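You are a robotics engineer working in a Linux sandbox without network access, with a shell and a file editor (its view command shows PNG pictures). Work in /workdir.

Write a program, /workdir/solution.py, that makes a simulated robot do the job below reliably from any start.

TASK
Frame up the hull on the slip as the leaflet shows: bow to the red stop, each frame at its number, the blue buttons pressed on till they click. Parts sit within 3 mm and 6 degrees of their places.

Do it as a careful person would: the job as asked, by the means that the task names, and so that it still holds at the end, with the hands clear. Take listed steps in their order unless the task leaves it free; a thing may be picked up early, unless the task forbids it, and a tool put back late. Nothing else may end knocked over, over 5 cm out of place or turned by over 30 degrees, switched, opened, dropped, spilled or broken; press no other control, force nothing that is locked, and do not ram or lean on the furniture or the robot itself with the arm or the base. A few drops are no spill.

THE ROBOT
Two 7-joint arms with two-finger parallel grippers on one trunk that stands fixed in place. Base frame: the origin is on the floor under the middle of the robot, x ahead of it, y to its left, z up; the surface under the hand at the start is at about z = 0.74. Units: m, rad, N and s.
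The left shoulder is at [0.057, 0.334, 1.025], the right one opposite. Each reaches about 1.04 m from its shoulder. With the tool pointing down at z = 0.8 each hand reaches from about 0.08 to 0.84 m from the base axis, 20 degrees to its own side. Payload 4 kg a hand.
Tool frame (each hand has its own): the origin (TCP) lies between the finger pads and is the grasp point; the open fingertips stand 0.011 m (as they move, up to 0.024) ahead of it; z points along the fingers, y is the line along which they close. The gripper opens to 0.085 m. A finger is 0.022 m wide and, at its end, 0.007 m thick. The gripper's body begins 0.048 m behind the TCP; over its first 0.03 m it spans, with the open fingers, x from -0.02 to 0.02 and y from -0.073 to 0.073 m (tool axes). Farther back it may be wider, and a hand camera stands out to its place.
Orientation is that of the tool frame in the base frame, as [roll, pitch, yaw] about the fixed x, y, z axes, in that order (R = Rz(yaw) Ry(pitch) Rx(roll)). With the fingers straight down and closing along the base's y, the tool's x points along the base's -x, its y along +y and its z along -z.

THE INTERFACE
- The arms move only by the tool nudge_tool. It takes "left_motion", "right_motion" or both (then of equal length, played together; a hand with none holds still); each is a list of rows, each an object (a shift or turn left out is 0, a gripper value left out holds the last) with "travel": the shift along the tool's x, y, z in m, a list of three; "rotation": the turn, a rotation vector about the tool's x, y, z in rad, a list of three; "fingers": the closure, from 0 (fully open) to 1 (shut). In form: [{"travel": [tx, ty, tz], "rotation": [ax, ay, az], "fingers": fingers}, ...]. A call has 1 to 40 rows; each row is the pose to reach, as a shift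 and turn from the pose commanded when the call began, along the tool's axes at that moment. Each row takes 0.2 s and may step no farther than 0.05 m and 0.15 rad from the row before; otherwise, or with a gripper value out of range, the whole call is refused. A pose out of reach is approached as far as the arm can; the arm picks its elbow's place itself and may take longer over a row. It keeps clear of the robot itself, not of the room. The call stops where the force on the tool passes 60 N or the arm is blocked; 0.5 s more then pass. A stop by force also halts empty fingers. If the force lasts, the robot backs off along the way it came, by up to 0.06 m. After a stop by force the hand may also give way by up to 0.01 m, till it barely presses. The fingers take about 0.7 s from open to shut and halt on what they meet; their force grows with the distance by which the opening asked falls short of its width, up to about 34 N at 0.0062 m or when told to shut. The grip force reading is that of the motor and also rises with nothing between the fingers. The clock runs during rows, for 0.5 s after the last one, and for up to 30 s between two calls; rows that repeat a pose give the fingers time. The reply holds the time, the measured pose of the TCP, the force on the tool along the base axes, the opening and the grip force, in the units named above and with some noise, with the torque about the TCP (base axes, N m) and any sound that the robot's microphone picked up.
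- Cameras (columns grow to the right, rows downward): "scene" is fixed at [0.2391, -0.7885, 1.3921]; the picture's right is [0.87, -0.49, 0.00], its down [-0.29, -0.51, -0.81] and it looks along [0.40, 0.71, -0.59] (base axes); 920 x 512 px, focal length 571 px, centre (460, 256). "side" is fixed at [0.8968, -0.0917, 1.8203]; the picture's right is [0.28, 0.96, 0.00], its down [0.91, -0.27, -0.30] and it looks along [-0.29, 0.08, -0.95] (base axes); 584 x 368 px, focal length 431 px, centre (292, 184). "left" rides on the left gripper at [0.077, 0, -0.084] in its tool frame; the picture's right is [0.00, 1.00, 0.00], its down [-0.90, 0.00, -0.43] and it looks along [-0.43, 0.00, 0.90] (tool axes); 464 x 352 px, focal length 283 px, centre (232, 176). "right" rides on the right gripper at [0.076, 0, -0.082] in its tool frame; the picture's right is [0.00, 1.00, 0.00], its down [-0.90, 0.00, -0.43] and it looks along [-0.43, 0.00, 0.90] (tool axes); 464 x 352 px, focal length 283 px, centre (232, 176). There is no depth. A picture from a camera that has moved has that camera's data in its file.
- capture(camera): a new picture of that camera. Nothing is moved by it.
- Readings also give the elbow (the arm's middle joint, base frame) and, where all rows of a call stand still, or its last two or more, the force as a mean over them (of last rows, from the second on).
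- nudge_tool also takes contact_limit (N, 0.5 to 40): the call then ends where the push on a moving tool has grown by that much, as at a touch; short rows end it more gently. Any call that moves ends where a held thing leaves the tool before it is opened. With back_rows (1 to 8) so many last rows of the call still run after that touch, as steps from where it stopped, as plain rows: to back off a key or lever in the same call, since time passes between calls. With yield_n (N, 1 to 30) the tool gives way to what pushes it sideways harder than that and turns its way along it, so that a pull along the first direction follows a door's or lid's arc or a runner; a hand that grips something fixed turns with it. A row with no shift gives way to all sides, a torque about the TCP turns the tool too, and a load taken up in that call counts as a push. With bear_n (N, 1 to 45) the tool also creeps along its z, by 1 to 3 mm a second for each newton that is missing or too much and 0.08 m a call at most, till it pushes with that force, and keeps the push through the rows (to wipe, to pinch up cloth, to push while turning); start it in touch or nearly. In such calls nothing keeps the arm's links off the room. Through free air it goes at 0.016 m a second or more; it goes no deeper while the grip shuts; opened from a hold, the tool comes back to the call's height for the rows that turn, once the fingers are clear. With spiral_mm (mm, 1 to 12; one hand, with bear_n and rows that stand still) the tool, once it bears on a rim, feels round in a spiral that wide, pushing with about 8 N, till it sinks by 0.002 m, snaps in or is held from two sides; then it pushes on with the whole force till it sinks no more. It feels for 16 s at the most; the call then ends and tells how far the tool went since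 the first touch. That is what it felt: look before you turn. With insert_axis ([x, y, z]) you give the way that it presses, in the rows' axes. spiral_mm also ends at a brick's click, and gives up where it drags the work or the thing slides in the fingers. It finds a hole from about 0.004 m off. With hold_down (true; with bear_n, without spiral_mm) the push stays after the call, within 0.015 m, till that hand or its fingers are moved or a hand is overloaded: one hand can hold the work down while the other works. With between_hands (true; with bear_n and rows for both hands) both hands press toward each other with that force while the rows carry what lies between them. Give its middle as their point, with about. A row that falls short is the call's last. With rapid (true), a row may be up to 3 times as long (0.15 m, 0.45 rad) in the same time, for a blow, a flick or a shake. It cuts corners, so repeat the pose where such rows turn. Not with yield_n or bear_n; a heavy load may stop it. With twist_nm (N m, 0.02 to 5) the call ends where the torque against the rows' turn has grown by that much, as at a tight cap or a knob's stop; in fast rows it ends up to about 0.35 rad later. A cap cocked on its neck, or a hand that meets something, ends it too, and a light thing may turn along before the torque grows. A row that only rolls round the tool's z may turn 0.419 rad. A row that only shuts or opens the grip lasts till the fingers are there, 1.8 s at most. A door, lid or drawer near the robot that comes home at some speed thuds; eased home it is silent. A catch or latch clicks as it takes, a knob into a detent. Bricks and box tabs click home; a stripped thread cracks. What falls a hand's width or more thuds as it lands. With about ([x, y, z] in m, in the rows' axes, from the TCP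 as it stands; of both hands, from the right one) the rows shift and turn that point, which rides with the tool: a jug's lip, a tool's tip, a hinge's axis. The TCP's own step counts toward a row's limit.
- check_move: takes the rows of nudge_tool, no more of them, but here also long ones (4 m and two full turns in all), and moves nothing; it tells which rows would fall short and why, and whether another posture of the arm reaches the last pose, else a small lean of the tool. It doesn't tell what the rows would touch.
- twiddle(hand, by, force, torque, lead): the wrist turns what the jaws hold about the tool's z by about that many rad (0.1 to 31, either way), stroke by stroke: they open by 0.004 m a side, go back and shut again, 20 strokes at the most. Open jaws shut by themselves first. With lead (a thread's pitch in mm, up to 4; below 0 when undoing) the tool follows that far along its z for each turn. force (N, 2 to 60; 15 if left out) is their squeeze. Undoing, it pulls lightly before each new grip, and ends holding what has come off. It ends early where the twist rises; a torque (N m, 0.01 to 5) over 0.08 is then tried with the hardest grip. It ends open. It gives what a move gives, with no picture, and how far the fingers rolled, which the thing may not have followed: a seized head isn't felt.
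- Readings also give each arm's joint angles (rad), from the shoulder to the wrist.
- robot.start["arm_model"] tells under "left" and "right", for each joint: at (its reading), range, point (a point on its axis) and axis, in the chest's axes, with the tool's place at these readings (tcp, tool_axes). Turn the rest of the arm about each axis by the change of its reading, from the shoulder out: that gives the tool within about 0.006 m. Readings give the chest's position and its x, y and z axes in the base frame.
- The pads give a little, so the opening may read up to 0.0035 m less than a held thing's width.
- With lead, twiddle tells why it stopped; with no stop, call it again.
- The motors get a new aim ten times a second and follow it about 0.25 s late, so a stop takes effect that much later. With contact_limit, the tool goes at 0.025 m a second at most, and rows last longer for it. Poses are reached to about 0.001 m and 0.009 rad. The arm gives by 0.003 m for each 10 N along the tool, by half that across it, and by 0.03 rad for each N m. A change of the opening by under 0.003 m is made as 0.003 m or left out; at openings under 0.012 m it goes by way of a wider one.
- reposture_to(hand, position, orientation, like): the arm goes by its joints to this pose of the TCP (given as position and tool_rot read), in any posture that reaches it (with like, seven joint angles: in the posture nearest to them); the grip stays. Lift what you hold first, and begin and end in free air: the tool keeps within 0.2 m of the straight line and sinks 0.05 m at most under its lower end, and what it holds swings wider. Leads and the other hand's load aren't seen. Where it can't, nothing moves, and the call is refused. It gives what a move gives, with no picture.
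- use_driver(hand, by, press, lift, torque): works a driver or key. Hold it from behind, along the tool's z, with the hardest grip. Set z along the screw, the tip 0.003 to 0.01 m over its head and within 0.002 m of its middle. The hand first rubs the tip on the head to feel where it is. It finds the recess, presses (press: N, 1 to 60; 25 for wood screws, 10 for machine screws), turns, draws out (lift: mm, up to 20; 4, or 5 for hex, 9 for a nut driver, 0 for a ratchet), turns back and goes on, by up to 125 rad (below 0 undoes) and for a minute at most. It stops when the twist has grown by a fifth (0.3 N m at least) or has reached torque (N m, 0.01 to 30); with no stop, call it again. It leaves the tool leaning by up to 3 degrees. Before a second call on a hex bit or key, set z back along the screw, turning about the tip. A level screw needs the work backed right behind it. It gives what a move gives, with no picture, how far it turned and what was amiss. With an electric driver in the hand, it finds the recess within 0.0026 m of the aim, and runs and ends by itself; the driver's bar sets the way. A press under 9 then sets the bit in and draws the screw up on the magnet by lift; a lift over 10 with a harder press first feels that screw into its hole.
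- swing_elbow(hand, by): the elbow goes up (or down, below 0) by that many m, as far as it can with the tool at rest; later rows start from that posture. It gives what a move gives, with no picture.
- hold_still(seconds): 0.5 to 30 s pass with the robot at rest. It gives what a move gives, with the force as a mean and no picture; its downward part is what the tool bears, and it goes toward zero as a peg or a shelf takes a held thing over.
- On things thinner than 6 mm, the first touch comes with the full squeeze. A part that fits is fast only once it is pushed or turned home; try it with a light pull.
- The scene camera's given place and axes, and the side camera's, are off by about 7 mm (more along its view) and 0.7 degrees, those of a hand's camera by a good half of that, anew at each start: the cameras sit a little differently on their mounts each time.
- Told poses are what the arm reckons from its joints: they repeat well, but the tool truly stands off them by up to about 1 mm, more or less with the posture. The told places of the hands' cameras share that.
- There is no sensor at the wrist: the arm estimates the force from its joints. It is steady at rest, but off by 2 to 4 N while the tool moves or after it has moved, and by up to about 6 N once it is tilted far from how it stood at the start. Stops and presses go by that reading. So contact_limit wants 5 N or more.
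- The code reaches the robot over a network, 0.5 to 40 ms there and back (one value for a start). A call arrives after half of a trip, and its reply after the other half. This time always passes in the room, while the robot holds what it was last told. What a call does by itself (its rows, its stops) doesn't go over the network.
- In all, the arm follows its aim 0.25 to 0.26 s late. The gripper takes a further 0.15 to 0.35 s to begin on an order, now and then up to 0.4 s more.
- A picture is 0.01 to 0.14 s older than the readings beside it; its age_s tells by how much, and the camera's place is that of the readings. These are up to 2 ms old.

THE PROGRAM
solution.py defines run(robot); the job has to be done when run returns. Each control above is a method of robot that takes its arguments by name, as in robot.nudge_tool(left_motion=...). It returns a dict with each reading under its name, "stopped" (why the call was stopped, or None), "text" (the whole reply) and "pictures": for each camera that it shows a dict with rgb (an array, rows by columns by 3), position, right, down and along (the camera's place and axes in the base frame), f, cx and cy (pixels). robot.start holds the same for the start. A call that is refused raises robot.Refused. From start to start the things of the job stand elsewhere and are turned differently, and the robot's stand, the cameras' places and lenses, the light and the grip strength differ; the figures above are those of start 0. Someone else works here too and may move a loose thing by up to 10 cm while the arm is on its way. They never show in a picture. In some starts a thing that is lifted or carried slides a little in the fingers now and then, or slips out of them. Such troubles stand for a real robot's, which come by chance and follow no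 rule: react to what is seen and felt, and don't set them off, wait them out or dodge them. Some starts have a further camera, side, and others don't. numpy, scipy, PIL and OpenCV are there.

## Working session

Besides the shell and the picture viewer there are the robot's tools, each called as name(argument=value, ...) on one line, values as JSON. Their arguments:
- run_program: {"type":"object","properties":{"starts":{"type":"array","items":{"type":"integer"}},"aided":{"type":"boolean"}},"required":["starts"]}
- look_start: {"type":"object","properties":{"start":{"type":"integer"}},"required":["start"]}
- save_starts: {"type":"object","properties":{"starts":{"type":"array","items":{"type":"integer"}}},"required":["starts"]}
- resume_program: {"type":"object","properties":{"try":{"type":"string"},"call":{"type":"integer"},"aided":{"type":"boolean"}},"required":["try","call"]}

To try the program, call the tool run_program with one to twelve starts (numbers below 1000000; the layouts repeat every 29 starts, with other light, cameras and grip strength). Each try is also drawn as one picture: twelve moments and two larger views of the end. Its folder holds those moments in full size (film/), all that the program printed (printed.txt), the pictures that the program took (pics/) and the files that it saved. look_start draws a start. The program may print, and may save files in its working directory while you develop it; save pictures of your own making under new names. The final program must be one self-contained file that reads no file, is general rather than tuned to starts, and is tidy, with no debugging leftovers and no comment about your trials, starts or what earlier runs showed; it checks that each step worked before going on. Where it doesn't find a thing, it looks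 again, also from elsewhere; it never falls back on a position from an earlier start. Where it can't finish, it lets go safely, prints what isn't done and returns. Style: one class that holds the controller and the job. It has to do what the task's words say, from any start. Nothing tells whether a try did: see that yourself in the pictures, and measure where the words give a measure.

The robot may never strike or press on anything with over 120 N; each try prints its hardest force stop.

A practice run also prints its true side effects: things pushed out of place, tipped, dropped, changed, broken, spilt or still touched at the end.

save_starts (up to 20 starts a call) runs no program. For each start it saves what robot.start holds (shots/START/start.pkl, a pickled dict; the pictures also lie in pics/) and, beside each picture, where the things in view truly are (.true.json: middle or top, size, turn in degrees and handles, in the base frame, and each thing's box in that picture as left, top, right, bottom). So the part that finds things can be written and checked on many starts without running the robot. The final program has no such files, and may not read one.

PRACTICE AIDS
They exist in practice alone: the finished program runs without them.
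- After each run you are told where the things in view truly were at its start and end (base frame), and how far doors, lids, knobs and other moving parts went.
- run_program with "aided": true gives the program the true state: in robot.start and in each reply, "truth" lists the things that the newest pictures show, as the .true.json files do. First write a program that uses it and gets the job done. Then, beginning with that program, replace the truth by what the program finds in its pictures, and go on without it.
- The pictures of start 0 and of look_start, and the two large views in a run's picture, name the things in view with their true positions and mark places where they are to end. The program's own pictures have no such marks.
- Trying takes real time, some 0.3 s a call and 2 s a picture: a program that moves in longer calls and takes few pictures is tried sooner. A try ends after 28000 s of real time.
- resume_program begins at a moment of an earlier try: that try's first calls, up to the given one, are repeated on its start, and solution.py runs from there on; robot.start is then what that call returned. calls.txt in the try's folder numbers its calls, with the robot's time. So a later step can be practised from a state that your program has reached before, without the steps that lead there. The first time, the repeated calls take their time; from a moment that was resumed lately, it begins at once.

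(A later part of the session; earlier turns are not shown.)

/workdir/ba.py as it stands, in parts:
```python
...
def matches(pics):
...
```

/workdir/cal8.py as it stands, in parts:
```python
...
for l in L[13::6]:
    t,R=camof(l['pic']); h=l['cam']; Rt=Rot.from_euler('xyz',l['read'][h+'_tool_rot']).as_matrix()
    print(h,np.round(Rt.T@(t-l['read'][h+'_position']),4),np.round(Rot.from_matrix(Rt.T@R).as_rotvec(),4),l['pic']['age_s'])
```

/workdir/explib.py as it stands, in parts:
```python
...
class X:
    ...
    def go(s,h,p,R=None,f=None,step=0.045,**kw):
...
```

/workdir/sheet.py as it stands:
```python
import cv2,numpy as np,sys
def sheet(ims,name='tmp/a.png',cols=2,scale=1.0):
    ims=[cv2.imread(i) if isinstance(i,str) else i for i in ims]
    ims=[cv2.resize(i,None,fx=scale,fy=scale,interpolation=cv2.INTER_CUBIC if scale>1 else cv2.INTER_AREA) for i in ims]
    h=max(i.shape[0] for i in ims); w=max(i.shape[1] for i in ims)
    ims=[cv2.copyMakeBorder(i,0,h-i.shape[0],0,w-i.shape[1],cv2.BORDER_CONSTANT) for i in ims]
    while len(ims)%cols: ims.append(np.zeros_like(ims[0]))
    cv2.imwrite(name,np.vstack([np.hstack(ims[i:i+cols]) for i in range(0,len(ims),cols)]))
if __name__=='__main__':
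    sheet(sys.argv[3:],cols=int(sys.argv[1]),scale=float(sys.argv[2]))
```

View /workdir/tmp/a.png

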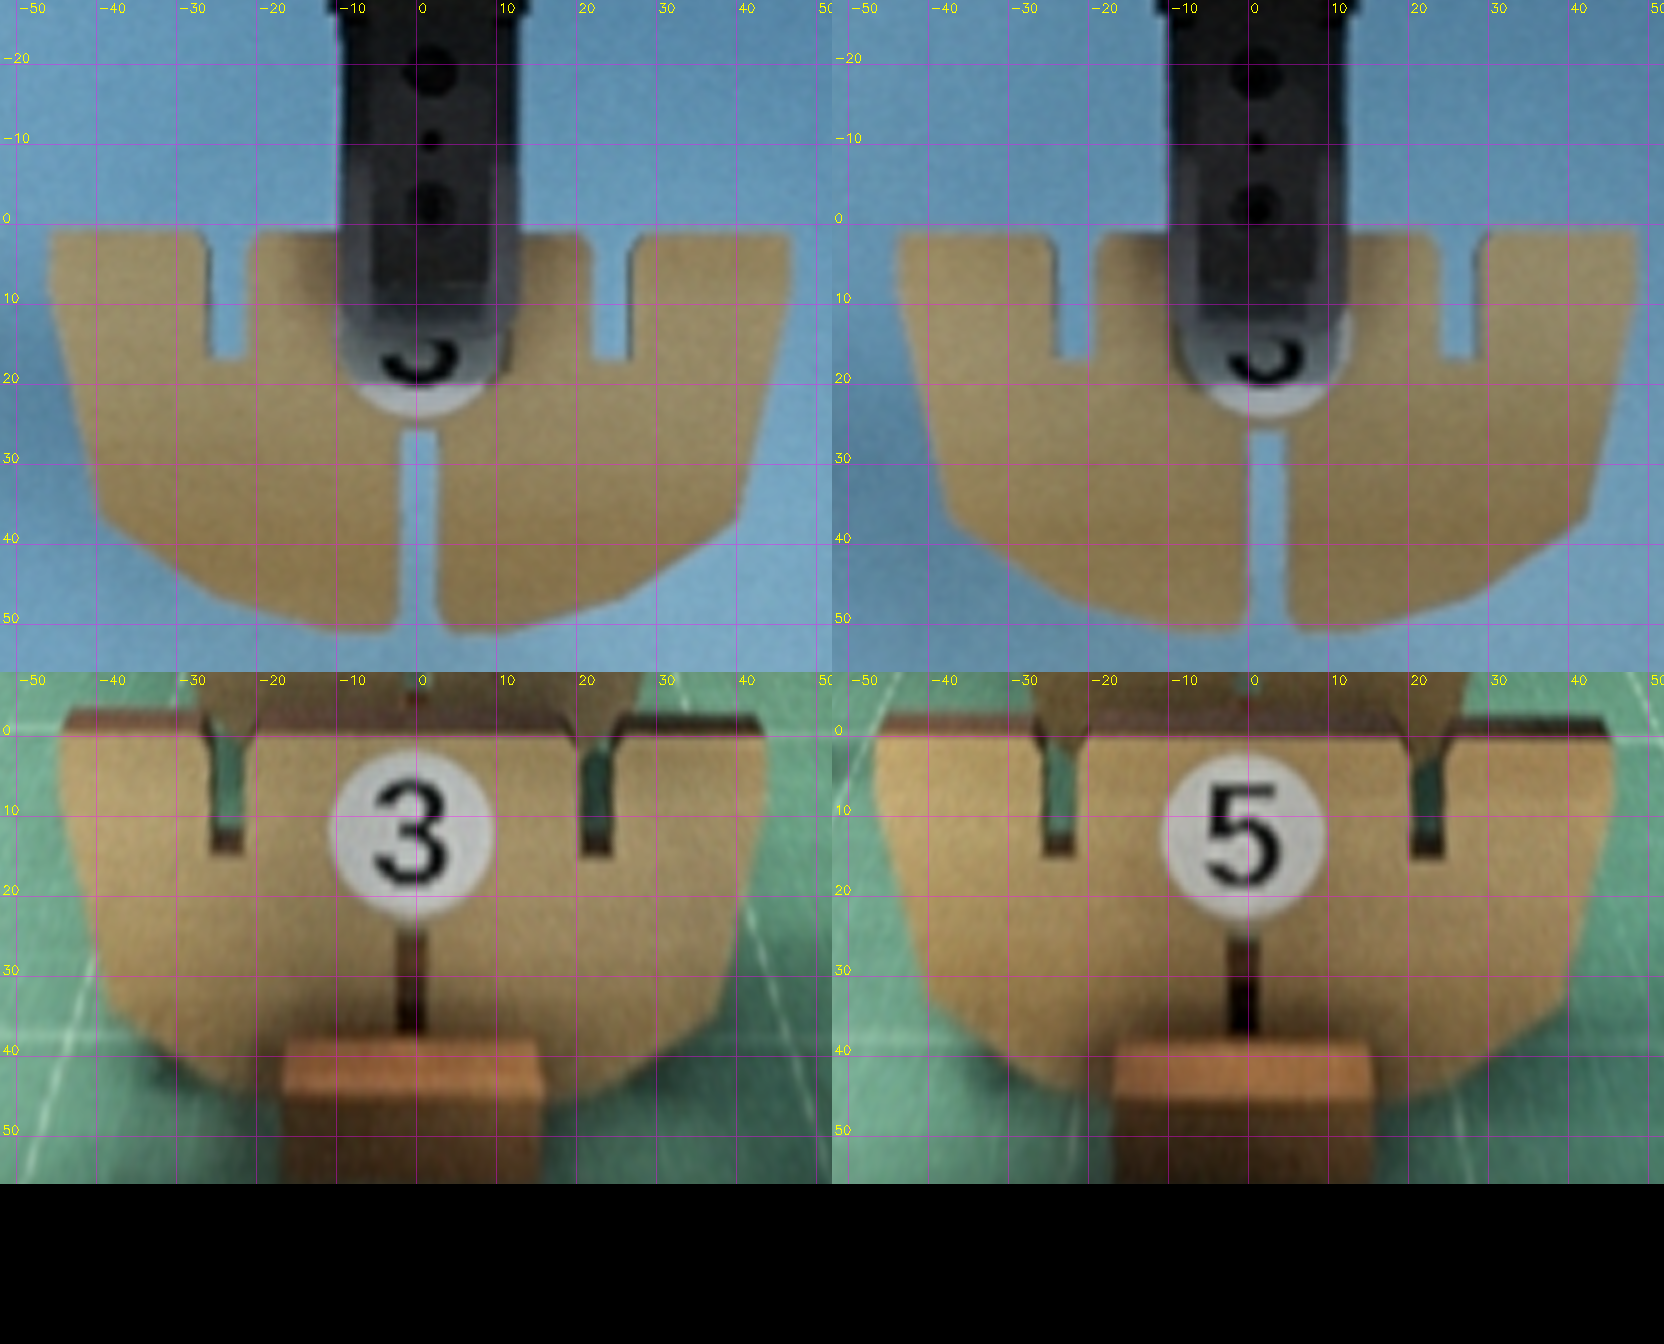

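View /workdir/tmp/b.png

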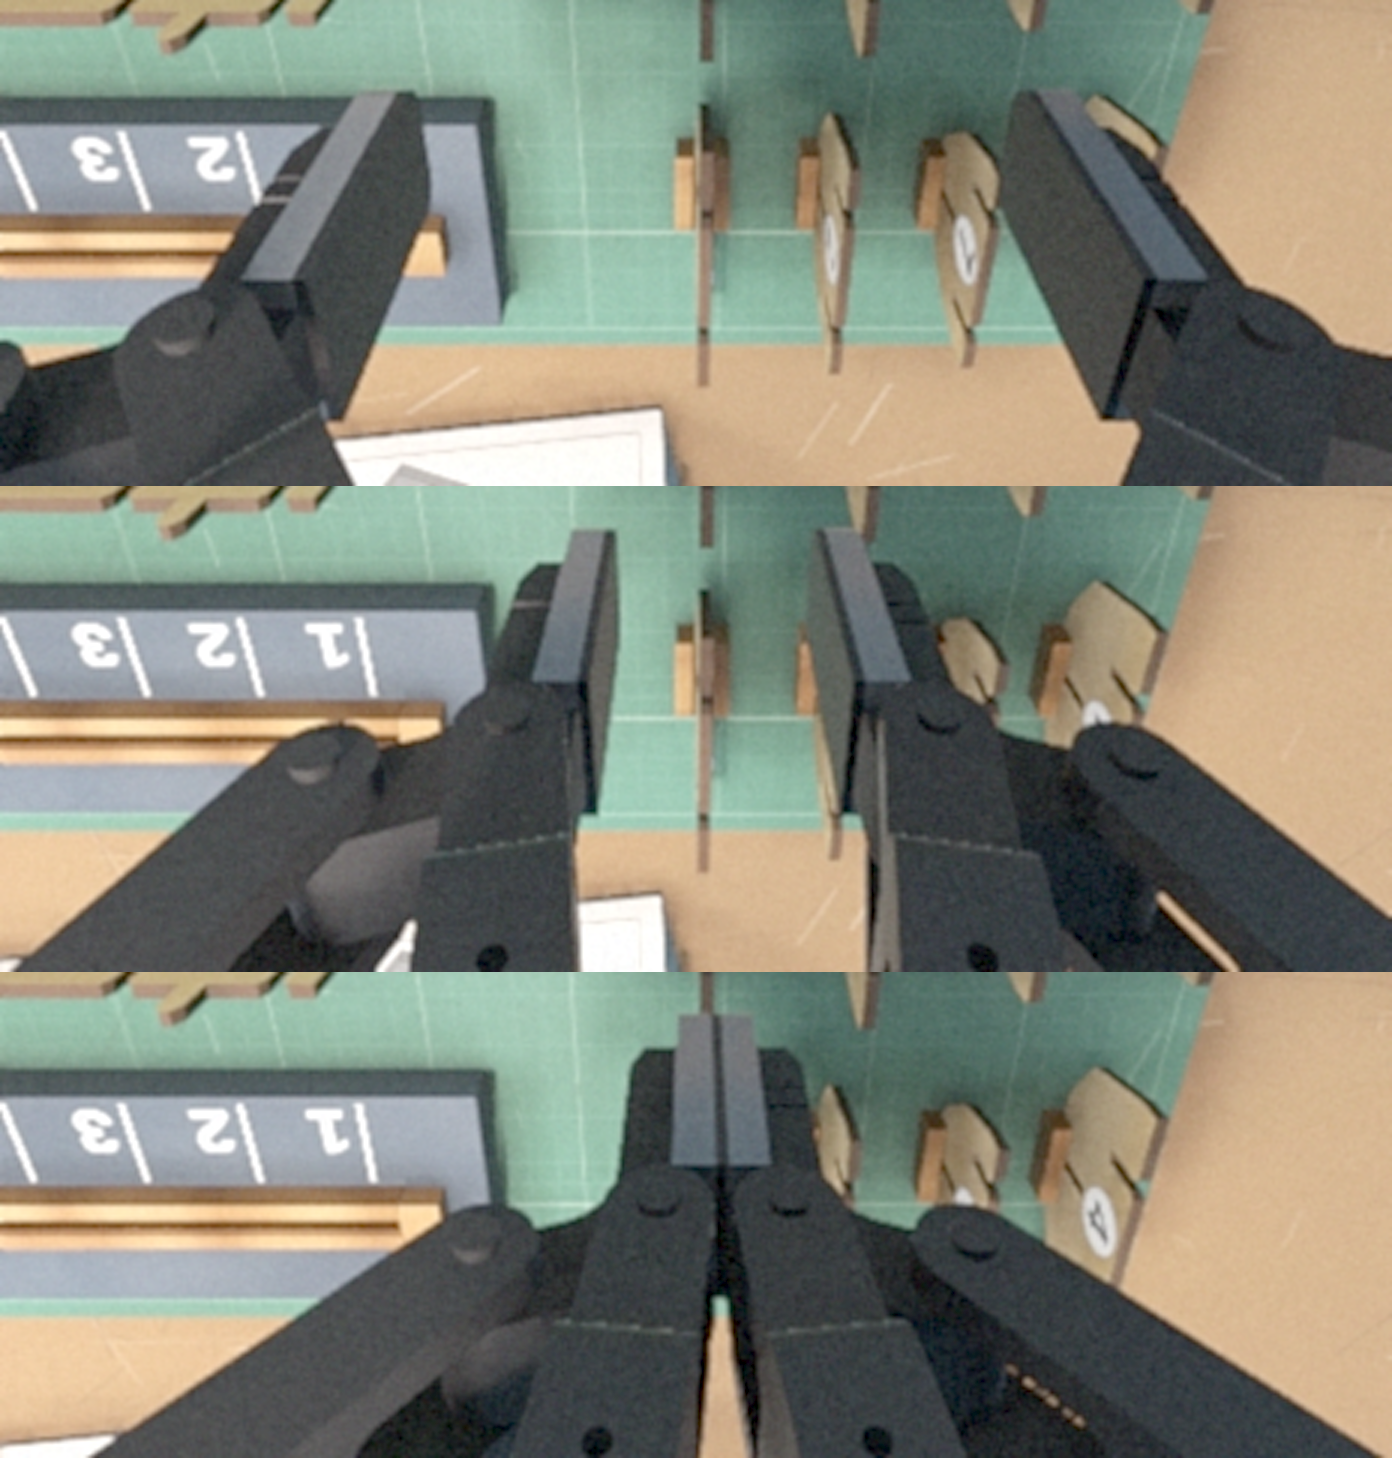

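```bash
mkdir -p /workdir/src && cd /workdir && cat > src/a_head.py <<'E'
"""Frames up a model hull on its slip: keel, eight frames, two stringers, two decks, two buttons.

Every part is known by its shape. The shapes are fitted to the edges in the hand cameras'
pictures before a part is taken, while it is held and after it is let go.

Lengths are in metres, but outlines are written in millimetres. A pose is a 4 x 4 matrix.
The hull's axes: x to the bow, z up, the origin on the slip's board at station 5.
"""
import itertools
from functools import lru_cache
from types import SimpleNamespace as Record

import cv2
import numpy as np
from scipy.ndimage import gaussian_filter1d
from scipy.spatial.transform import Rotation

MM = 0.001
DEG = np.pi / 180
X, Y, Z = np.eye(3)
HANDS = ("left", "right")


# ---------------------------------------------------------------- poses

def pose(at=(0, 0, 0), turn=(0, 0, 0)):
    """The pose with this origin and this rotation vector."""
    result = np.eye(4)
    result[:3, :3] = cv2.Rodrigues(np.array(turn, float))[0]
    result[:3, 3] = at
    return result


def pose_from_axes(at, x, y, z):
    left, _, right = np.linalg.svd(np.column_stack([x, y, z]))
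    result = pose(at)
    result[:3, :3] = left @ right
    return result


def inverse(T):
    result = np.eye(4)
    result[:3, :3] = T[:3, :3].T
    result[:3, 3] = -T[:3, :3].T @ T[:3, 3]
    return result


def apply(T, points):
    return np.asarray(points) @ T[:3, :3].T + T[:3, 3]


def turn_of(T):
    return Rotation.from_matrix(T[:3, :3]).as_rotvec()


def offset(start, end):
    """Shift and rotation vector from one pose to another, in the first one's axes."""
    step = inverse(start) @ end
    return np.r_[step[:3, 3], turn_of(step)]


def shifted(T, by):
    return pose(by) @ T


def heading(vector):
    return np.arctan2(vector[1], vector[0])


def unit(vectors):
    return vectors / (np.linalg.norm(vectors, axis=-1, keepdims=True) + 1e-12)

E
cat > src/b_shapes.py <<'E'

# ---------------------------------------------------------------- shapes

STATIONS = [-152 + 38 * k for k in range(8)]
PEGS = [-133, -19, 19, 133]
FRAME_WIDTHS = [72, 84, 92, 100, 96, 88, 78, 62]
NOTCH = 24
KEEL_TOP = 62
FRAME_HEIGHT = 50
STRINGER_HEIGHT = 16
PLY = 4
BOARD = 20
HATCH_TOP = 19
BUTTON_RADIUS = 8.3
BUTTON_HEIGHT = 15
PLANES = {"xy": np.eye(4), "xz": pose(turn=90 * DEG * X), "yz": pose(turn=np.ones(3) * 120 * DEG / 3 ** 0.5)}


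def prism(outline, low, high, plane="xy", face=None, side=None, round_=False):
    """An outline drawn out from low to high. Face and side name the stuff that they show."""
    outline = np.array(outline, float) * MM
    after = np.roll(outline, -1, axis=0)
    if np.sum(outline[:, 0] * after[:, 1] - outline[:, 1] * after[:, 0]) < 0:
        outline = outline[::-1]
    corners = np.array([[*corner, level * MM] for level in (low, high) for corner in outline])
    return Record(outline=outline, low=low * MM, high=high * MM, axes=PLANES[plane], face=face,
                  side=side or face, round=round_, corners=apply(PLANES[plane], corners))


def rectangle(x0, x1, y0, y1):
    return [(x0, y0), (x1, y0), (x1, y1), (x0, y1)]


def circle(x, y, radius, corners=20):
    angles = np.linspace(0, 2 * np.pi, corners, endpoint=False)
    return np.c_[x + radius * np.cos(angles), y + radius * np.sin(angles)]


def mirrored(half, axis):
    """A whole outline from its half; the coordinate with that index changes sign."""
    other = np.array(half, float)[::-1]
    other[:, axis] *= -1
    return np.vstack([half, other])


def slot(at, mouth, bottom, width, flare=1.5):
    """A slot with a flared mouth, for an outline that runs toward greater x."""
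    neck = mouth + np.sign(bottom - mouth) * 3
    half = [(-width / 2 - flare, mouth), (-width / 2, neck), (-width / 2, bottom)]
    return list(mirrored(half, 0) + (at, 0))


def prism_edges(solid, spacing):
    """Rows of point, tangent, the two normals, and the stuff on either of those faces."""
    rows = []
    start = np.c_[solid.outline, np.zeros(len(solid.outline))]
    along = np.roll(start, -1, axis=0) - start
    outward = unit(np.cross(along, Z))
    printed = solid.high == solid.low

    def add(begin, span, normals, stuff, whole=False):
        count = max(1, int(np.linalg.norm(span) / spacing))
        if np.linalg.norm(span) > 1.9 * MM or solid.round:
            points = begin + np.outer((np.arange(count) + 0.5) / count, span)
            rows.append((points, unit(span), normals, stuff, whole))

    for i in range(len(start)):
        facing = np.sign(solid.high + 1e-9) * Z
        if printed:
            add(start[i] + solid.high * Z, along[i], (facing, outward[i]), (solid.face, solid.side))
            continue
        for level, normal in ((solid.low, -Z), (solid.high, Z)):
            add(start[i] + level * Z, along[i], (normal, outward[i]), (solid.face, solid.side))
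        gentle = outward[i - 1] @ outward[i] > 0.8
        add(start[i] + solid.low * Z, (solid.high - solid.low) * Z, (outward[i - 1], outward[i]),
            (solid.side, solid.side), whole=gentle)
    turn = solid.axes[:3, :3].T
    return [(points @ turn, tangent @ turn, np.array(normals) @ turn, stuff, rim_only, printed)
            for points, tangent, normals, stuff, rim_only in rows]


def make_shape(solids, prints=(), spacing=2.5 * MM):
    """A body of prisms, with prints (flat prisms) on it, and points along all that shows as an edge."""
    edges = [edge for solid in (*solids, *prints) if solid.face for edge in prism_edges(solid, spacing)]
    counts = [len(edge[0]) for edge in edges]

    def column(index):
        return np.repeat(np.array([edge[index] for edge in edges]), counts, axis=0)

    corners = np.vstack([solid.corners for solid in solids])
    shape = Record(solids=solids, corners=corners, middle=(corners.min(0) + corners.max(0)) / 2)
    shape.radius = np.linalg.norm(corners - shape.middle, axis=1).max()
    if edges:
        shape.points = np.vstack([edge[0] for edge in edges])
        shape.tangents, shape.normals, shape.stuff, shape.rim_only, shape.printed = map(column, range(1, 6))
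        shape.edge = np.repeat(np.arange(len(edges)), counts)
    return shape


def slip_shape():
    board = prism(rectangle(-190, 190, -45, 45), -BOARD, 0, face="navy")
    rails = [prism(rectangle(-163, 121, side * 3.5, side * 9.5), 0, 10, face="oak") for side in (-1, 1)]
    ends = [prism(rectangle(-177, -163, -9, 9), 0, 10, face="oak"),
            prism(rectangle(121, 145, -12, 12), 0, 10, face="red")]
    lines = [prism(rectangle(x - 1, x + 1, -43.5, -11), 0, 0, face="white", side="navy") for x in STATIONS]
    return make_shape([board, *rails, *ends], lines, spacing=4 * MM)


def keel_shape():
    marks = {x: slot(x, KEEL_TOP, KEEL_TOP - 25, 4.6) for x in STATIONS}
    marks.update({x: list(mirrored([(-3, KEEL_TOP), (-3, 71), (-1.4, 75)], 0) + (x, 0)) for x in PEGS})
    top = [corner for x in sorted(marks) for corner in marks[x]]
    outline = [(-162, 0), (-162, KEEL_TOP), *top, (178, KEEL_TOP), (153, 27.5), (120, 10.5), (120, 0)]
    return make_shape([prism(outline, -PLY / 2, PLY / 2, "xz", "ply", "burnt")])


def frame_shape(number):
    half = FRAME_WIDTHS[number - 1] / 2
    notch = slot(NOTCH, FRAME_HEIGHT, FRAME_HEIGHT - STRINGER_HEIGHT, 5.2) if 1 < number < 8 else []
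    side = [(half, FRAME_HEIGHT), (half, 44), (0.86 * half, 14), (0.555 * half, 4), (0.24 * half, 0)]
    outline = mirrored([*notch, *side, *slot(0, 0, 25, 4.7)[:2:-1]], 0)
    labels = [prism(circle(0, 38, 11), level, level, "xz", "white", "ply", True) for level in (-PLY / 2, PLY / 2)]
    return make_shape([prism(outline, -PLY / 2, PLY / 2, "xz", "ply", "burnt")], labels)


def stringer_shape():
    bar = prism(rectangle(-128, 128, 0, STRINGER_HEIGHT), -PLY / 2, PLY / 2, "xz", "walnut")
    return make_shape([bar])


def deck_shape(half_outline, hatch_length):
    """A deck, about the middle of its hatch; its holes lie 114 mm apart."""
    outline, hatch, holes = half_outline, hatch_length[0], hatch_length[1]
    plate = prism(mirrored(outline, 1), 0, PLY, face="deck", side="burnt")
    block = prism(rectangle(-hatch / 2, hatch / 2, -14, 14), PLY, HATCH_TOP, face="oak")
    rings = [prism(circle(x, 0, 3.3, 12), PLY, PLY, face="black", side="deck", round_=True) for x in holes]
    return make_shape([plate, block], rings)


def button_shape():
    return make_shape([prism(circle(0, 0, BUTTON_RADIUS, 24), 0, BUTTON_HEIGHT, face="blue", round_=True)])


def fingertip(gap):
    """How far the fingertips stand ahead of the TCP: they swing forward as they close."""
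    return (np.sqrt(57.15 ** 2 - (gap / MM / 2 - 4.9) ** 2) - 32.5) * MM


@lru_cache(maxsize=64)
def gripper_shape(gap):
    """Pads, fingers, links and body, in the tool's axes."""
    inner, tip = gap / MM / 2, fingertip(gap) / MM
    solids = []
    for side in (-1, 1):
        def part(outline, half_width, **stuff):
            return prism(np.array(outline) * (side, 1), -half_width, half_width, "yz", **stuff)
        solids += [part(rectangle(inner, inner + 7.5, tip - 37.5, tip), 11, face="black"),
                   part(rectangle(inner + 7.5, inner + 14, tip - 40, tip - 6), 8),
                   part([(inner + 2, tip - 38), (inner + 19, tip - 36), (inner + 28, tip - 44),
                         (68, -66), (66, -90), (6, -90)], 19)]
    return make_shape([*solids, prism(rectangle(-45, 45, -150, -48), -38, 38, "yz")])


SLIP = slip_shape()
KEEL = keel_shape()
FRAMES = [frame_shape(number) for number in range(1, 9)]
STRINGER = stringer_shape()
AFT_DECK = deck_shape([(-80.5, 36), (-33, 43), (5, 47), (43, 51), (80.5, 49)], (40, (-52, 62)))
FORE_DECK = deck_shape([(-83.5, 49), (-46, 45), (-8, 40), (30, 32), (66, 18.5), (91.5, 3)], (26, (-65, 49)))
BUTTON = button_shape()


def inside(outline, points):
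    start, end = outline, np.roll(outline, -1, axis=0)
    x, y = points[:, :1], points[:, 1:2]
    slope = (end[:, 0] - start[:, 0]) / (end[:, 1] - start[:, 1] + 1e-15)
    crossed = ((start[:, 1] > y) != (end[:, 1] > y)) & (x < start[:, 0] + (y - start[:, 1]) * slope)
    return crossed.sum(1) % 2 == 1


def blocked(shape, T, starts, ends):
    """Which of the straight ways from starts to ends pass through the shape at that pose."""
    hit = np.zeros(len(starts), bool)
    ways = np.broadcast_to(ends - starts, starts.shape)
    to_middle = apply(T, shape.middle) - starts
    nearest = np.clip((to_middle * ways).sum(1) / ((ways ** 2).sum(1) + 1e-15), 0, 1)
    close = np.flatnonzero(np.linalg.norm(to_middle - nearest[:, None] * ways, axis=1) < shape.radius)
    for solid in shape.solids if len(close) else ():
        local = inverse(T @ solid.axes)
        begin, way = apply(local, starts[close]), ways[close] @ local[:3, :3].T
        way[np.abs(way) < 1e-12] = 1e-12
        low, high = np.r_[solid.outline.min(0), solid.low], np.r_[solid.outline.max(0), solid.high]
        bounds = np.array([(low - begin) / way, (high - begin) / way])
        enter, leave = np.maximum(bounds.min(0).max(1), 0), np.minimum(bounds.max(0).min(1), 1)
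        within = enter < leave
        if not within.any():
            continue
        a = (begin + enter[:, None] * way)[within, :2]
        span = ((leave - enter)[:, None] * way)[within, None, :2]
        side = np.roll(solid.outline, -1, axis=0) - solid.outline
        gap = solid.outline - a[:, None]
        area = span[..., 0] * side[:, 1] - span[..., 1] * side[:, 0] + 1e-18
        s = (gap[..., 0] * side[:, 1] - gap[..., 1] * side[:, 0]) / area
        t = (gap[..., 0] * span[..., 1] - gap[..., 1] * span[..., 0]) / area
        crosses = ((s > 0) & (s < 1) & (t > 0) & (t < 1)).any(1)
        hit[close[within]] |= crosses | inside(solid.outline, a + span[:, 0] / 2)
    return hit

E
cat > src/c_fit.py <<'E'

# ---------------------------------------------------------------- fitting shapes to pictures

def unknown(T, shift, turn):
    """A pose to be fitted, with how far it may be off along and about its own axes."""
    spread = np.r_[np.broadcast_to(shift, 3), np.broadcast_to(turn, 3)]
    return Record(T=T.copy(), expected=T.copy(), spread=spread, cov=np.diag(spread ** 2))


def back(link):
    """A link of a chain, taken the other way."""
    return inverse(link) if isinstance(link, np.ndarray) else Record(reverse=link)


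def link_pose(link):
    if isinstance(link, np.ndarray):
        return link
    return inverse(link.reverse.T) if hasattr(link, "reverse") else link.T


def chain_pose(chain):
    result = np.eye(4)
    for link in chain:
        result = result @ link_pose(link)
    return result


def sighting(view, shape, chain, covers=(), keep=None):
    """A shape in a picture. The chain's links lead from the camera to the shape; covers are
    pairs of a shape and its chain that may hide it; keep picks among its edge points."""
    return Record(view=view, shape=shape, chain=chain, covers=covers, keep=keep)


def project(view, points):
    return view.centre + view.f * points[..., :2] / np.maximum(points[..., 2:], 0.01)


def sample(image, pixels):
    pixels = np.asarray(pixels, np.float32)
    flat = pixels.reshape(len(pixels), -1, 2)
    values = cv2.remap(image, flat, None, cv2.INTER_LINEAR, borderMode=cv2.BORDER_REPLICATE)
    return values.reshape(pixels.shape[:-1] + image.shape[2:])


def visible_edges(seen):
    """The indices of the edge points that the camera sees."""
    shape, view, T = seen.shape, seen.view, chain_pose(seen.chain)
    points = apply(T, shape.points)
    normals = shape.normals @ T[:3, :3].T
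    facing = np.einsum("ij,ikj->ik", -unit(points), normals) > 0
    pixels = project(view, points)
    good = np.where(shape.printed, facing[:, 0], np.where(shape.rim_only, facing[:, 0] != facing[:, 1], facing.any(1)))
    good &= (points[:, 2] > 0.03) & (pixels > 3).all(1) & (pixels < view.size - 4).all(1)
    good &= np.linalg.norm(np.cross(unit(points), shape.tangents @ T[:3, :3].T), axis=1) > 0.2
    if seen.keep is not None:
        good &= seen.keep
    index = np.flatnonzero(good)
    lifted = points + 0.3 * MM * np.where(shape.printed[:, None], normals[:, 0], normals.sum(1))
    for cover, chain in ((shape, seen.chain), *seen.covers):
        index = index[~blocked(cover, chain_pose(chain), lifted[index], np.zeros(3))]
    return index, facing[index]


def edge_geometry(seen, index, unknowns):
    """Pixels and normals of edge points, and how far they go along the normals with each unknown."""
    T = chain_pose(seen.chain)
    points, tangents = apply(T, seen.shape.points[index]), seen.shape.tangents[index] @ T[:3, :3].T
    depth = points[:, 2:]
    along = unit(tangents[:, :2] - points[:, :2] * tangents[:, 2:] / depth)
    across = np.c_[along[:, 1], -along[:, 0]]
    pull = seen.view.f / depth * np.c_[across, -(across * points[:, :2]).sum(1) / depth[:, 0]]
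    jacobian = np.zeros((len(index), 6 * len(unknowns)))
    before = np.eye(4)
    for link in seen.chain:
        after = before @ link_pose(link)
        node, frame, sign = (link.reverse, before, -1) if hasattr(link, "reverse") else (link, after, 1)
        for k, candidate in enumerate(unknowns):
            if candidate is node:
                local = pull @ frame[:3, :3]
                jacobian[:, 6 * k:6 * k + 6] += sign * np.c_[local, np.cross(apply(inverse(frame), points), local)]
        before = after
    return project(seen.view, points), across, pull, jacobian


STEP = 0.5


def edge_profiles(seen, unknowns, reach):
    """Across each visible edge point: how much each place within reach (pixels) looks like that edge."""
    index, facing = visible_edges(seen)
    if len(index) == 0:
        return None
    shape, view = seen.shape, seen.view
    pixels, across, pull, jacobian = edge_geometry(seen, index, unknowns)
    steps = np.arange(-reach - 2, reach + 2 + STEP / 2, STEP)
    line = pixels[:, None] + steps[:, None] * across[:, None]
    along = across[:, None, ::-1] * (1, -1)
    colours = sum(sample(view.colour, line + k * along) for k in (-1, 0, 1)) / 3
    slope = np.linalg.norm(gaussian_filter1d(colours, 1.3, axis=1, order=1), axis=2) / STEP
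    strength = slope / (slope + view.contrast)
    peak = (slope > np.roll(slope, 1, 1)) & (slope >= np.roll(slope, -1, 1))
    curve = np.roll(slope, 1, 1) + np.roll(slope, -1, 1) - 2 * slope
    places = steps + STEP * np.clip((np.roll(slope, 1, 1) - np.roll(slope, -1, 1)) / (2 * curve - 1e-9), -0.5, 0.5)
    peak[:, :3] = peak[:, -3:] = False
    match = np.where(peak, strength * likeness(seen, index, facing, line, pull), 0)
    crowd = np.bincount(shape.edge[index])[shape.edge[index]]
    return Record(seen=seen, index=index, pixels=pixels, across=across, jacobian=jacobian, places=places,
                  match=match, weight=1 / (1 + crowd / 12))


def likeness(seen, index, facing, line, pull):
    return 1.0


def prior_terms(unknowns):
    spread = np.concatenate([node.spread for node in unknowns])
    return np.concatenate([offset(node.expected, node.T) for node in unknowns]), spread


def nudge_unknowns(unknowns, step):
    for k, node in enumerate(unknowns):
        node.T = node.T @ pose(step[6 * k:6 * k + 3], step[6 * k + 3:6 * k + 6])


def stacked_profiles(sightings, unknowns, reach):
    found = [p for p in (edge_profiles(seen, unknowns, reach) for seen in sightings) if p]
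    if not found:
        return None
    return Record(each=found, **{name: np.concatenate([getattr(p, name) for p in found])
                                 for name in ("jacobian", "places", "match", "weight")})


def search(sightings, unknowns, reach):
    """Moves the unknowns, within their spread, to where most edges find a match."""
    edges = stacked_profiles(sightings, unknowns, reach)
    if edges is None:
        return
    random = np.random.default_rng(0)
    rows = random.permutation(len(edges.weight))[:500]
    jacobian, match, weight = edges.jacobian[rows], edges.match[rows], edges.weight[rows]
    off, spread = prior_terms(unknowns)
    steps = -off + 1.3 * spread * random.normal(size=(3000, len(spread)))
    steps[0] = 0
    for blur in np.geomspace(max(reach / 5, 1.0), 0.7, 5):
        soft = np.zeros_like(match)
        for k in range(-int(2.5 * blur / STEP), int(2.5 * blur / STEP) + 1):
            soft = np.maximum(soft, np.roll(match, k, 1) * np.exp(-0.5 * (k * STEP / blur) ** 2))
        soft[:, [0, -1]] = 0
        columns = np.clip(np.rint(steps @ jacobian.T / STEP).astype(int) + match.shape[1] // 2, 0, match.shape[1] - 1)
        score = soft[np.arange(len(rows)), columns] @ weight / weight.sum()
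        score -= 0.002 * (((off + steps) / spread) ** 2).sum(1)
        best = steps[np.argsort(-score)[:40]]
        scatter = np.linalg.inv(jacobian.T @ jacobian / len(rows) / (0.6 * blur) ** 2 + np.diag(9 / spread ** 2))
        steps = np.vstack([best, np.repeat(best, 40, 0) + random.normal(size=(1600, len(spread))) @ np.linalg.cholesky(scatter).T])
    nudge_unknowns(unknowns, best[0])


def refine(sightings, unknowns, widths=(1.5, 1.0, 0.7, 0.6)):
    """Robust least squares on the nearest matches. Returns the share of edges that agree, and their number."""
    result = Record(support=0.0, count=0, each=[])
    for width in widths:
        edges = stacked_profiles(sightings, unknowns, 4)
        if edges is None:
            return result
        off, spread = prior_terms(unknowns)
        step, rows = np.zeros(len(spread)), np.arange(len(edges.weight))
        for _ in range(4):
            miss = edges.places - (edges.jacobian @ step)[:, None]
            closeness = edges.match * np.exp(-0.5 * (miss / width) ** 2)
            nearest = closeness.argmax(1)
            weight = edges.weight * closeness[rows, nearest] / 0.3 ** 2
            information = edges.jacobian.T @ (weight[:, None] * edges.jacobian) + np.diag(spread ** -2.0)
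            step = np.linalg.solve(information, edges.jacobian.T @ (weight * edges.places[rows, nearest]) - off / spread ** 2)
        nudge_unknowns(unknowns, step)
    cov = np.linalg.inv(information)
    for k, node in enumerate(unknowns):
        node.cov = cov[6 * k:6 * k + 6, 6 * k:6 * k + 6]
    agree = (edges.match * np.exp(-0.5 * miss ** 2)).max(1)
    first = 0
    for one in edges.each:
        part = slice(first, first + len(one.index))
        one.agree, one.miss, first = agree[part], miss[rows, nearest][part], part.stop
    return Record(support=agree @ edges.weight / edges.weight.sum(), count=len(rows), each=edges.each)


def make_view(picture):
    rgb = np.asarray(picture["rgb"], np.float32)
    colour = cv2.cvtColor(rgb, cv2.COLOR_RGB2YCrCb) * np.float32([1, 1.5, 1.5])
    return Record(rgb=rgb, colour=colour, contrast=5.0, f=picture["f"], size=np.array(rgb.shape[1::-1]),
                  centre=np.array([picture["cx"], picture["cy"]]) - 0.5,
                  told=pose_from_axes(picture["position"], picture["right"], picture["down"], picture["along"]))

E
cat > lib.py <<'E'
import glob as _g, pickle, sys, time
for _f in sorted(_g.glob('/workdir/src/[a-y]_*.py')):
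    exec(compile(open(_f).read(),_f,'exec'),globals())
np.set_printoptions(suppress=True,linewidth=200,precision=3)
from sheet import sheet
def draw(view,each,scale=3,box=None,flip=True,gamma=0.8):
    im=(255*(view.rgb[...,::-1]/255.)**gamma).astype('u1')
    im=cv2.resize(im,None,fx=scale,fy=scale,interpolation=cv2.INTER_CUBIC)
    allp=[]
    for e in each:
        if e.seen.view is not view: continue
        px=edge_geometry(e.seen,e.index,[])[0]; allp.append(px)
        for p,a in zip(px,e.agree):
            q=((p+0.5)*scale-0.5)*16
            cv2.circle(im,(int(q[0]),int(q[1])),20,(0,255,255) if a>0.35 else (255,0,255) if a>0.12 else (0,0,255),-1,cv2.LINE_AA,4)
    if box=='auto' and allp:
        p=np.vstack(allp); lo=np.maximum(p.min(0)-12,0).astype(int); hi=(p.max(0)+12).astype(int); box=(lo[0],lo[1],hi[0],hi[1])
    if box and box!='auto': im=im[box[1]*scale:box[3]*scale,box[0]*scale:box[2]*scale]
    return im[::-1,::-1].copy() if flip else im
def tool_of(read,h):
    T=pose(read[h+'_position']); T[:3,:3]=Rotation.from_euler('xyz',read[h+'_tool_rot']).as_matrix(); return T
E
cat > t1.py <<'E'
from lib import *
L=pickle.load(open('runs/004_start8/log.pkl','rb'))[:0]+pickle.load(open('runs/005_start8/log.pkl','rb'))
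M0=pose([0.077,0,-0.0848],[-0.3488,-0.3488,1.543])
for h in HANDS:
    ls=[l for l in L if l['cam']==h and l['tag'] in('cal','finger')]
    V=[make_view(l['pic']) for l in ls]
    m=unknown(M0,4*MM,0.5*DEG)
    G=[gripper_shape(l['read'][h+'_finger_gap']) for l in ls]
    sf=[sighting(v,g,[back(m)]) for v,g,l in zip(V,G,ls) if l['read'][h+'_finger_gap']>0.08]
    t=time.time()
    for r in (25,8): search(sf[:4],[m],r)
    r=refine(sf,[m]); print(h,'fingers',r.support,r.count,offset(M0,m.T)*1000,np.sqrt(np.diag(m.cov))*1000,time.time()-t)
    imf=draw(V[0],r.each,3,(0,210,464,352))
    slip=unknown(pose([0.487,0.015,0.768],-90*DEG*Z),1*MM,[1e-4,1e-4,0.01])
    m2=unknown(m.T,4*MM,0.5*DEG)
    keelT=pose([0.379,0.020,0.7478],-90*DEG*Z)
    for mode in('tool','cam'):
        tools=[tool_of(l['read'],h) if mode=='tool' else v.told@inverse(M0) for l,v in zip(ls,V)]
        E=[unknown(T,0.5*MM,0.05*DEG) for T in tools]
        ss=[sighting(v,SLIP,[back(m2),back(e),slip],[(g,[back(m2)]),(KEEL,[back(m2),back(e),keelT])]) for v,e,g,l in zip(V,E,G,ls) if l['tag']=='cal']
        E=E[:len(ss)]
        for s,e in zip(ss,E):
            e.spread*=3; search([s],[e],8); e.spread/=3
        r=refine(ss,[m2,slip]+E,(1.5,1,1,0.7,0.6,0.6))
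        print(mode,r.support,r.count,'mount',offset(M0,m2.T)*1000,np.sqrt(np.diag(m2.cov))*1000,'slip',slip.T[:3,3]*1000,turn_of(slip.T)/DEG)
        for e in E: print('    ',(e.T[:3,3]-e.expected[:3,3])*1000,e.T[:3,:3]@offset(e.expected,e.T)[3:]*1000)
    if h=='left': sheet([imf,draw(V[1],r.each,3,(0,60,464,240))],cols=1)
E
python3 t1.py
```

```text
left fingers 0.4922325008543429 726 [-3.075  4.846 -4.523 10.429  1.383 -3.41 ] [0.18  0.265 0.091 2.38  1.232 0.843] 0.3549942970275879
tool 0.7680260071488795 5414 mount [-3.482  1.96  -5.908  3.46   3.431 -1.409] [0.242 0.279 0.601 0.728 0.827 2.204] slip [486.597  15.883 767.66 ] [ -0.002   0.001 -89.99 ]
     [-0.813 -0.146 -0.269] [-0.21   0.178 -0.089]
     [-0.038  0.319 -0.532] [ 0.149 -0.81   1.868]
     [-0.439  0.068  0.585] [ 0.712 -0.157 -2.125]
     [ 0.985  0.546 -0.315] [ 0.289 -0.487  2.176]
     [ 0.036 -0.205  0.189] [-0.725 -0.117 -0.092]
     [ 0.505 -0.136  0.462] [-0.413 -0.707  0.372]
     [-0.427  0.359 -0.014] [ 0.796 -0.061 -0.646]
     [ 0.104 -0.39  -0.039] [ 0.055 -0.129  0.321]
     [-0.286 -0.354 -0.12 ] [-0.141 -0.16  -0.395]
     [ 0.475 -0.285  0.136] [ 0.123 -0.27  -1.169]
cam 0.7677310023556756 5424 mount [-3.502  1.803 -5.946  3.478  3.436 -1.432] [0.242 0.279 0.601 0.727 0.829 2.206] slip [486.247  16.409 767.544] [ -0.003   0.001 -90.001]
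     [-1.02  -0.3   -0.485] [-0.107  0.204  0.361]
     [-0.02   0.245 -0.622] [ 0.32  -0.785  1.041]
     [-0.553  0.174  0.837] [ 1.056 -0.067 -2.518]
     [ 1.004  0.512 -0.076] [ 0.144 -0.485  1.746]
     [0.121 0.116 0.198] [-0.459 -0.161  0.308]
     [ 0.566 -0.237  0.309] [-0.374 -0.742  0.818]
     [-0.485  0.403 -0.096] [ 1.029 -0.095 -0.432]
     [ 0.186 -0.477  0.012] [ 0.2   -0.182  0.247]
     [-0.263 -0.494 -0.013] [-0.235 -0.139 -0.657]
     [ 0.652 -0.298  0.047] [ 0.141 -0.343 -0.661]
right fingers 0.4789486224724786 696 [  1.784   0.017   6.445  13.434 -16.898   9.574] [0.134 0.167 0.079 1.722 0.939 0.769] 0.13025951385498047
tool 0.76746237852955 3824 mount [ 0.676 -1.918  5.543  8.438 -9.666 -1.979] [0.401 0.401 0.702 0.694 1.171 2.643] slip [487.495  14.91  767.262] [ -0.      0.002 -90.325]
     [-0.502 -0.283 -0.355] [ 0.609  0.02  -1.352]
     [ 0.531  0.094 -0.661] [ 0.019 -1.299 -0.685]
     [-0.186  0.017  0.284] [-0.577 -0.156  0.87 ]
     [-0.254  0.286  0.072] [-0.509 -0.251  0.027]
     [ 0.137 -0.116  0.489] [ 0.052  0.084 -0.024]
     [-0.01   0.023  0.165] [-0.11   0.101  0.321]
     [-0.1    0.05   0.018] [-0.246  0.051  0.2  ]
     [ 0.26  -0.049  0.172] [-0.18  -0.05   0.707]
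cam 0.7672367519765335 3823 mount [ 0.794 -2.066  5.348  8.291 -9.555 -1.328] [0.401 0.401 0.702 0.694 1.17  2.643] slip [487.997  13.891 767.545] [ -0.      0.001 -90.372]
     [-0.576 -0.339 -0.321] [ 0.563  0.068 -0.845]
     [ 0.314  0.256 -0.645] [ 0.264 -1.242 -1.123]
     [-0.062  0.017 -0.   ] [-0.498 -0.263  0.552]
     [0.009 0.361 0.159] [-0.48  -0.307 -0.068]
     [ 0.255 -0.192  0.411] [-0.027 -0.002  0.016]
     [-0.187  0.055  0.139] [-0.148  0.156  0.576]
     [0.068 0.052 0.341] [-0.136  0.014  0.487]
     [-0.068  0.07   0.03 ] [-0.23   0.069  0.554]
```

View /workdir/tmp/a.png

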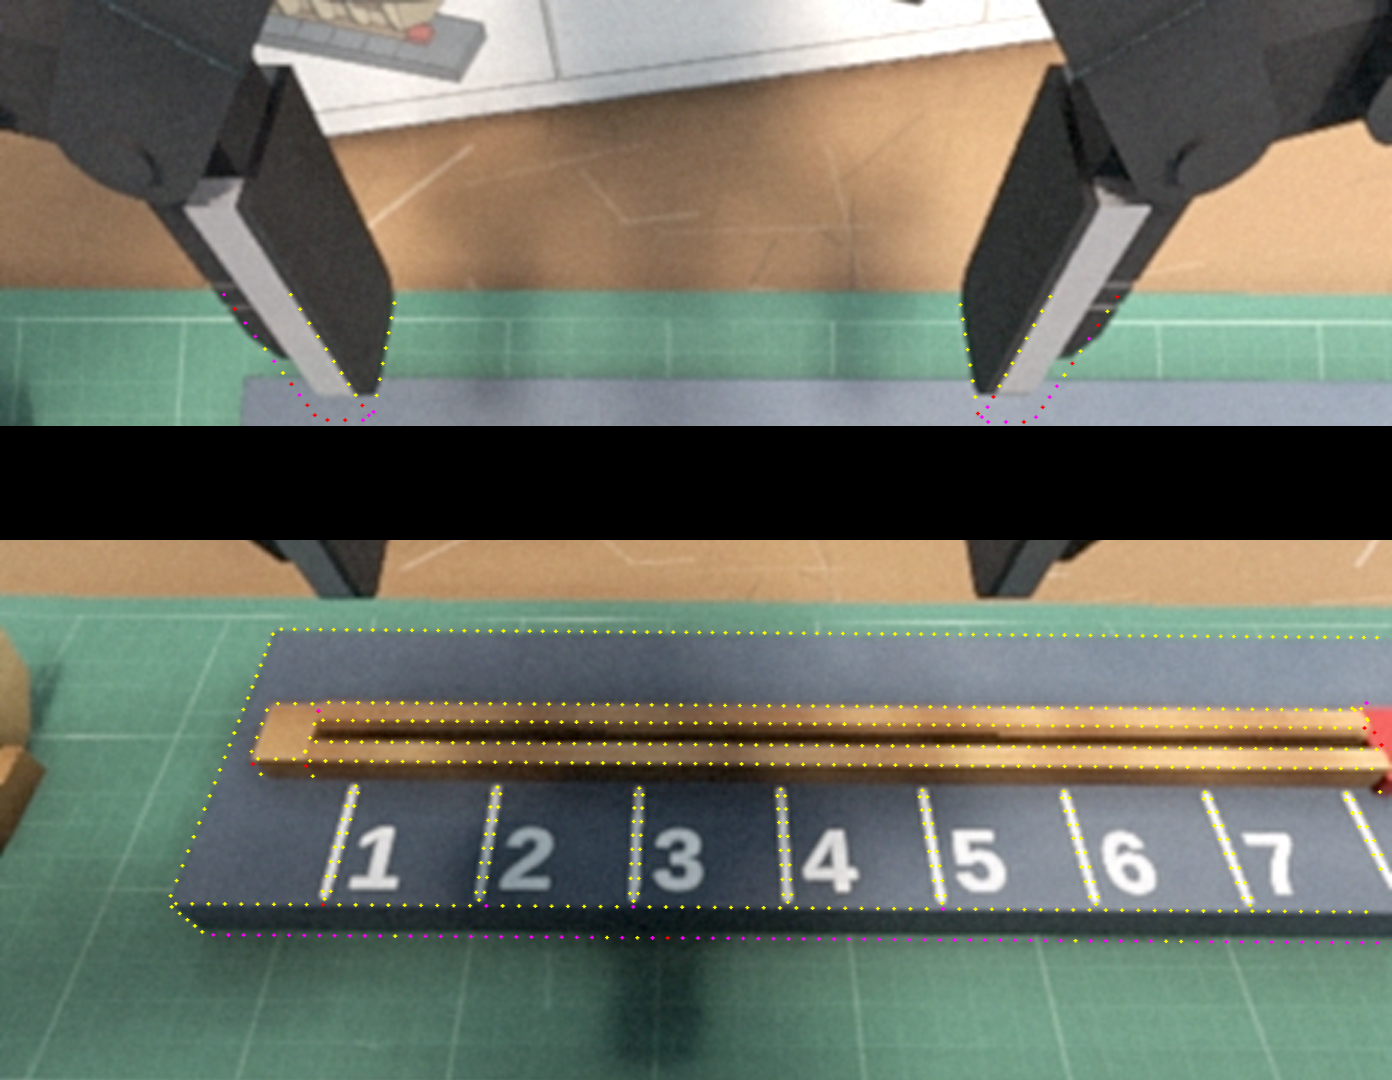

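```bash
cd /workdir; cat >> lib.py <<'E'
def rview(view,T,xr,yr,res=0.125,step=10,gamma=0.8,gain=1):
    "T: camera <- plane (x right, y down), mm ranges"
    xs=np.arange(xr[0],xr[1],res); ys=np.arange(yr[0],yr[1],res)
    XX,YY=np.meshgrid(xs,ys); P=apply(T,np.stack([XX,YY,0*XX],-1)*MM)
    im=cv2.remap(view.rgb[...,::-1].copy(),project(view,P).astype('f'),None,cv2.INTER_CUBIC)
    im=(255*np.clip(im*gain/255,0,1)**gamma).astype('u1'); ov=im.copy()
    for x in range(int(np.ceil(xr[0]/step))*step,xr[1],step):
        u=int(round((x-xr[0])/res)); cv2.line(ov,(u,0),(u,im.shape[0]),(255,0,255),1)
        for i in(im,ov): cv2.putText(i,str(x),(u+2,12),0,0.42,(0,255,255),1)
    for y in range(int(np.ceil(yr[0]/step))*step,yr[1],step):
        u=int(round((y-yr[0])/res)); cv2.line(ov,(0,u),(im.shape[1],u),(255,0,255),1)
        for i in(im,ov): cv2.putText(i,str(y),(2,u-2),0,0.42,(0,255,255),1)
    return cv2.addWeighted(im,0.65,ov,0.35,0)
M0=pose([0.077,0,-0.0848],[-0.3488,-0.3488,1.543])
E
cat > t2.py <<'E'
from lib import *
L=pickle.load(open('runs/005_start8/log.pkl','rb'))
def tw(d): d=np.array(d)/1000; return pose(d[:3],d[3:])
ML=M0@tw([-3.482,1.96,-5.908,3.46,3.431,-1.409]); MR=M0@tw([0.676,-1.918,5.543,8.438,-9.666,-1.979])
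l=[l for l in L if l['cam']=='left' and l['tag']=='cal'][0]; v=make_view(l['pic'])
ims=[]
for s in(-1,1):
    ims.append(rview(v,inverse(ML)@pose_from_axes([0,s*0.0425,0],X,Z,-Y),(-18,18),(-35,18),0.08,5,0.6,1.5))
for s in(-1,1):
    ims.append(rview(v,inverse(ML)@pose_from_axes([0.011,0,0],Y,Z,X),(s*47-15,s*47+15),(-35,18),0.08,5,0.6,1.5))
sheet(ims,cols=4)
ims=[]
for tag in('gripside','gripside50','gripside85'):
    l=[l for l in L if l['tag']==tag][0]; v=make_view(l['pic'])
    ims.append(rview(v,inverse(tool_of(l['read'],'right')@MR)@tool_of(l['read'],'left')@pose_from_axes([0.008,0,0],Y,Z,X),(-5,80),(-100,30),0.16,10,0.6,1.5))
sheet(ims,'tmp/b.png',cols=3)
E
python3 t2.py
```

```text
(no output)
```

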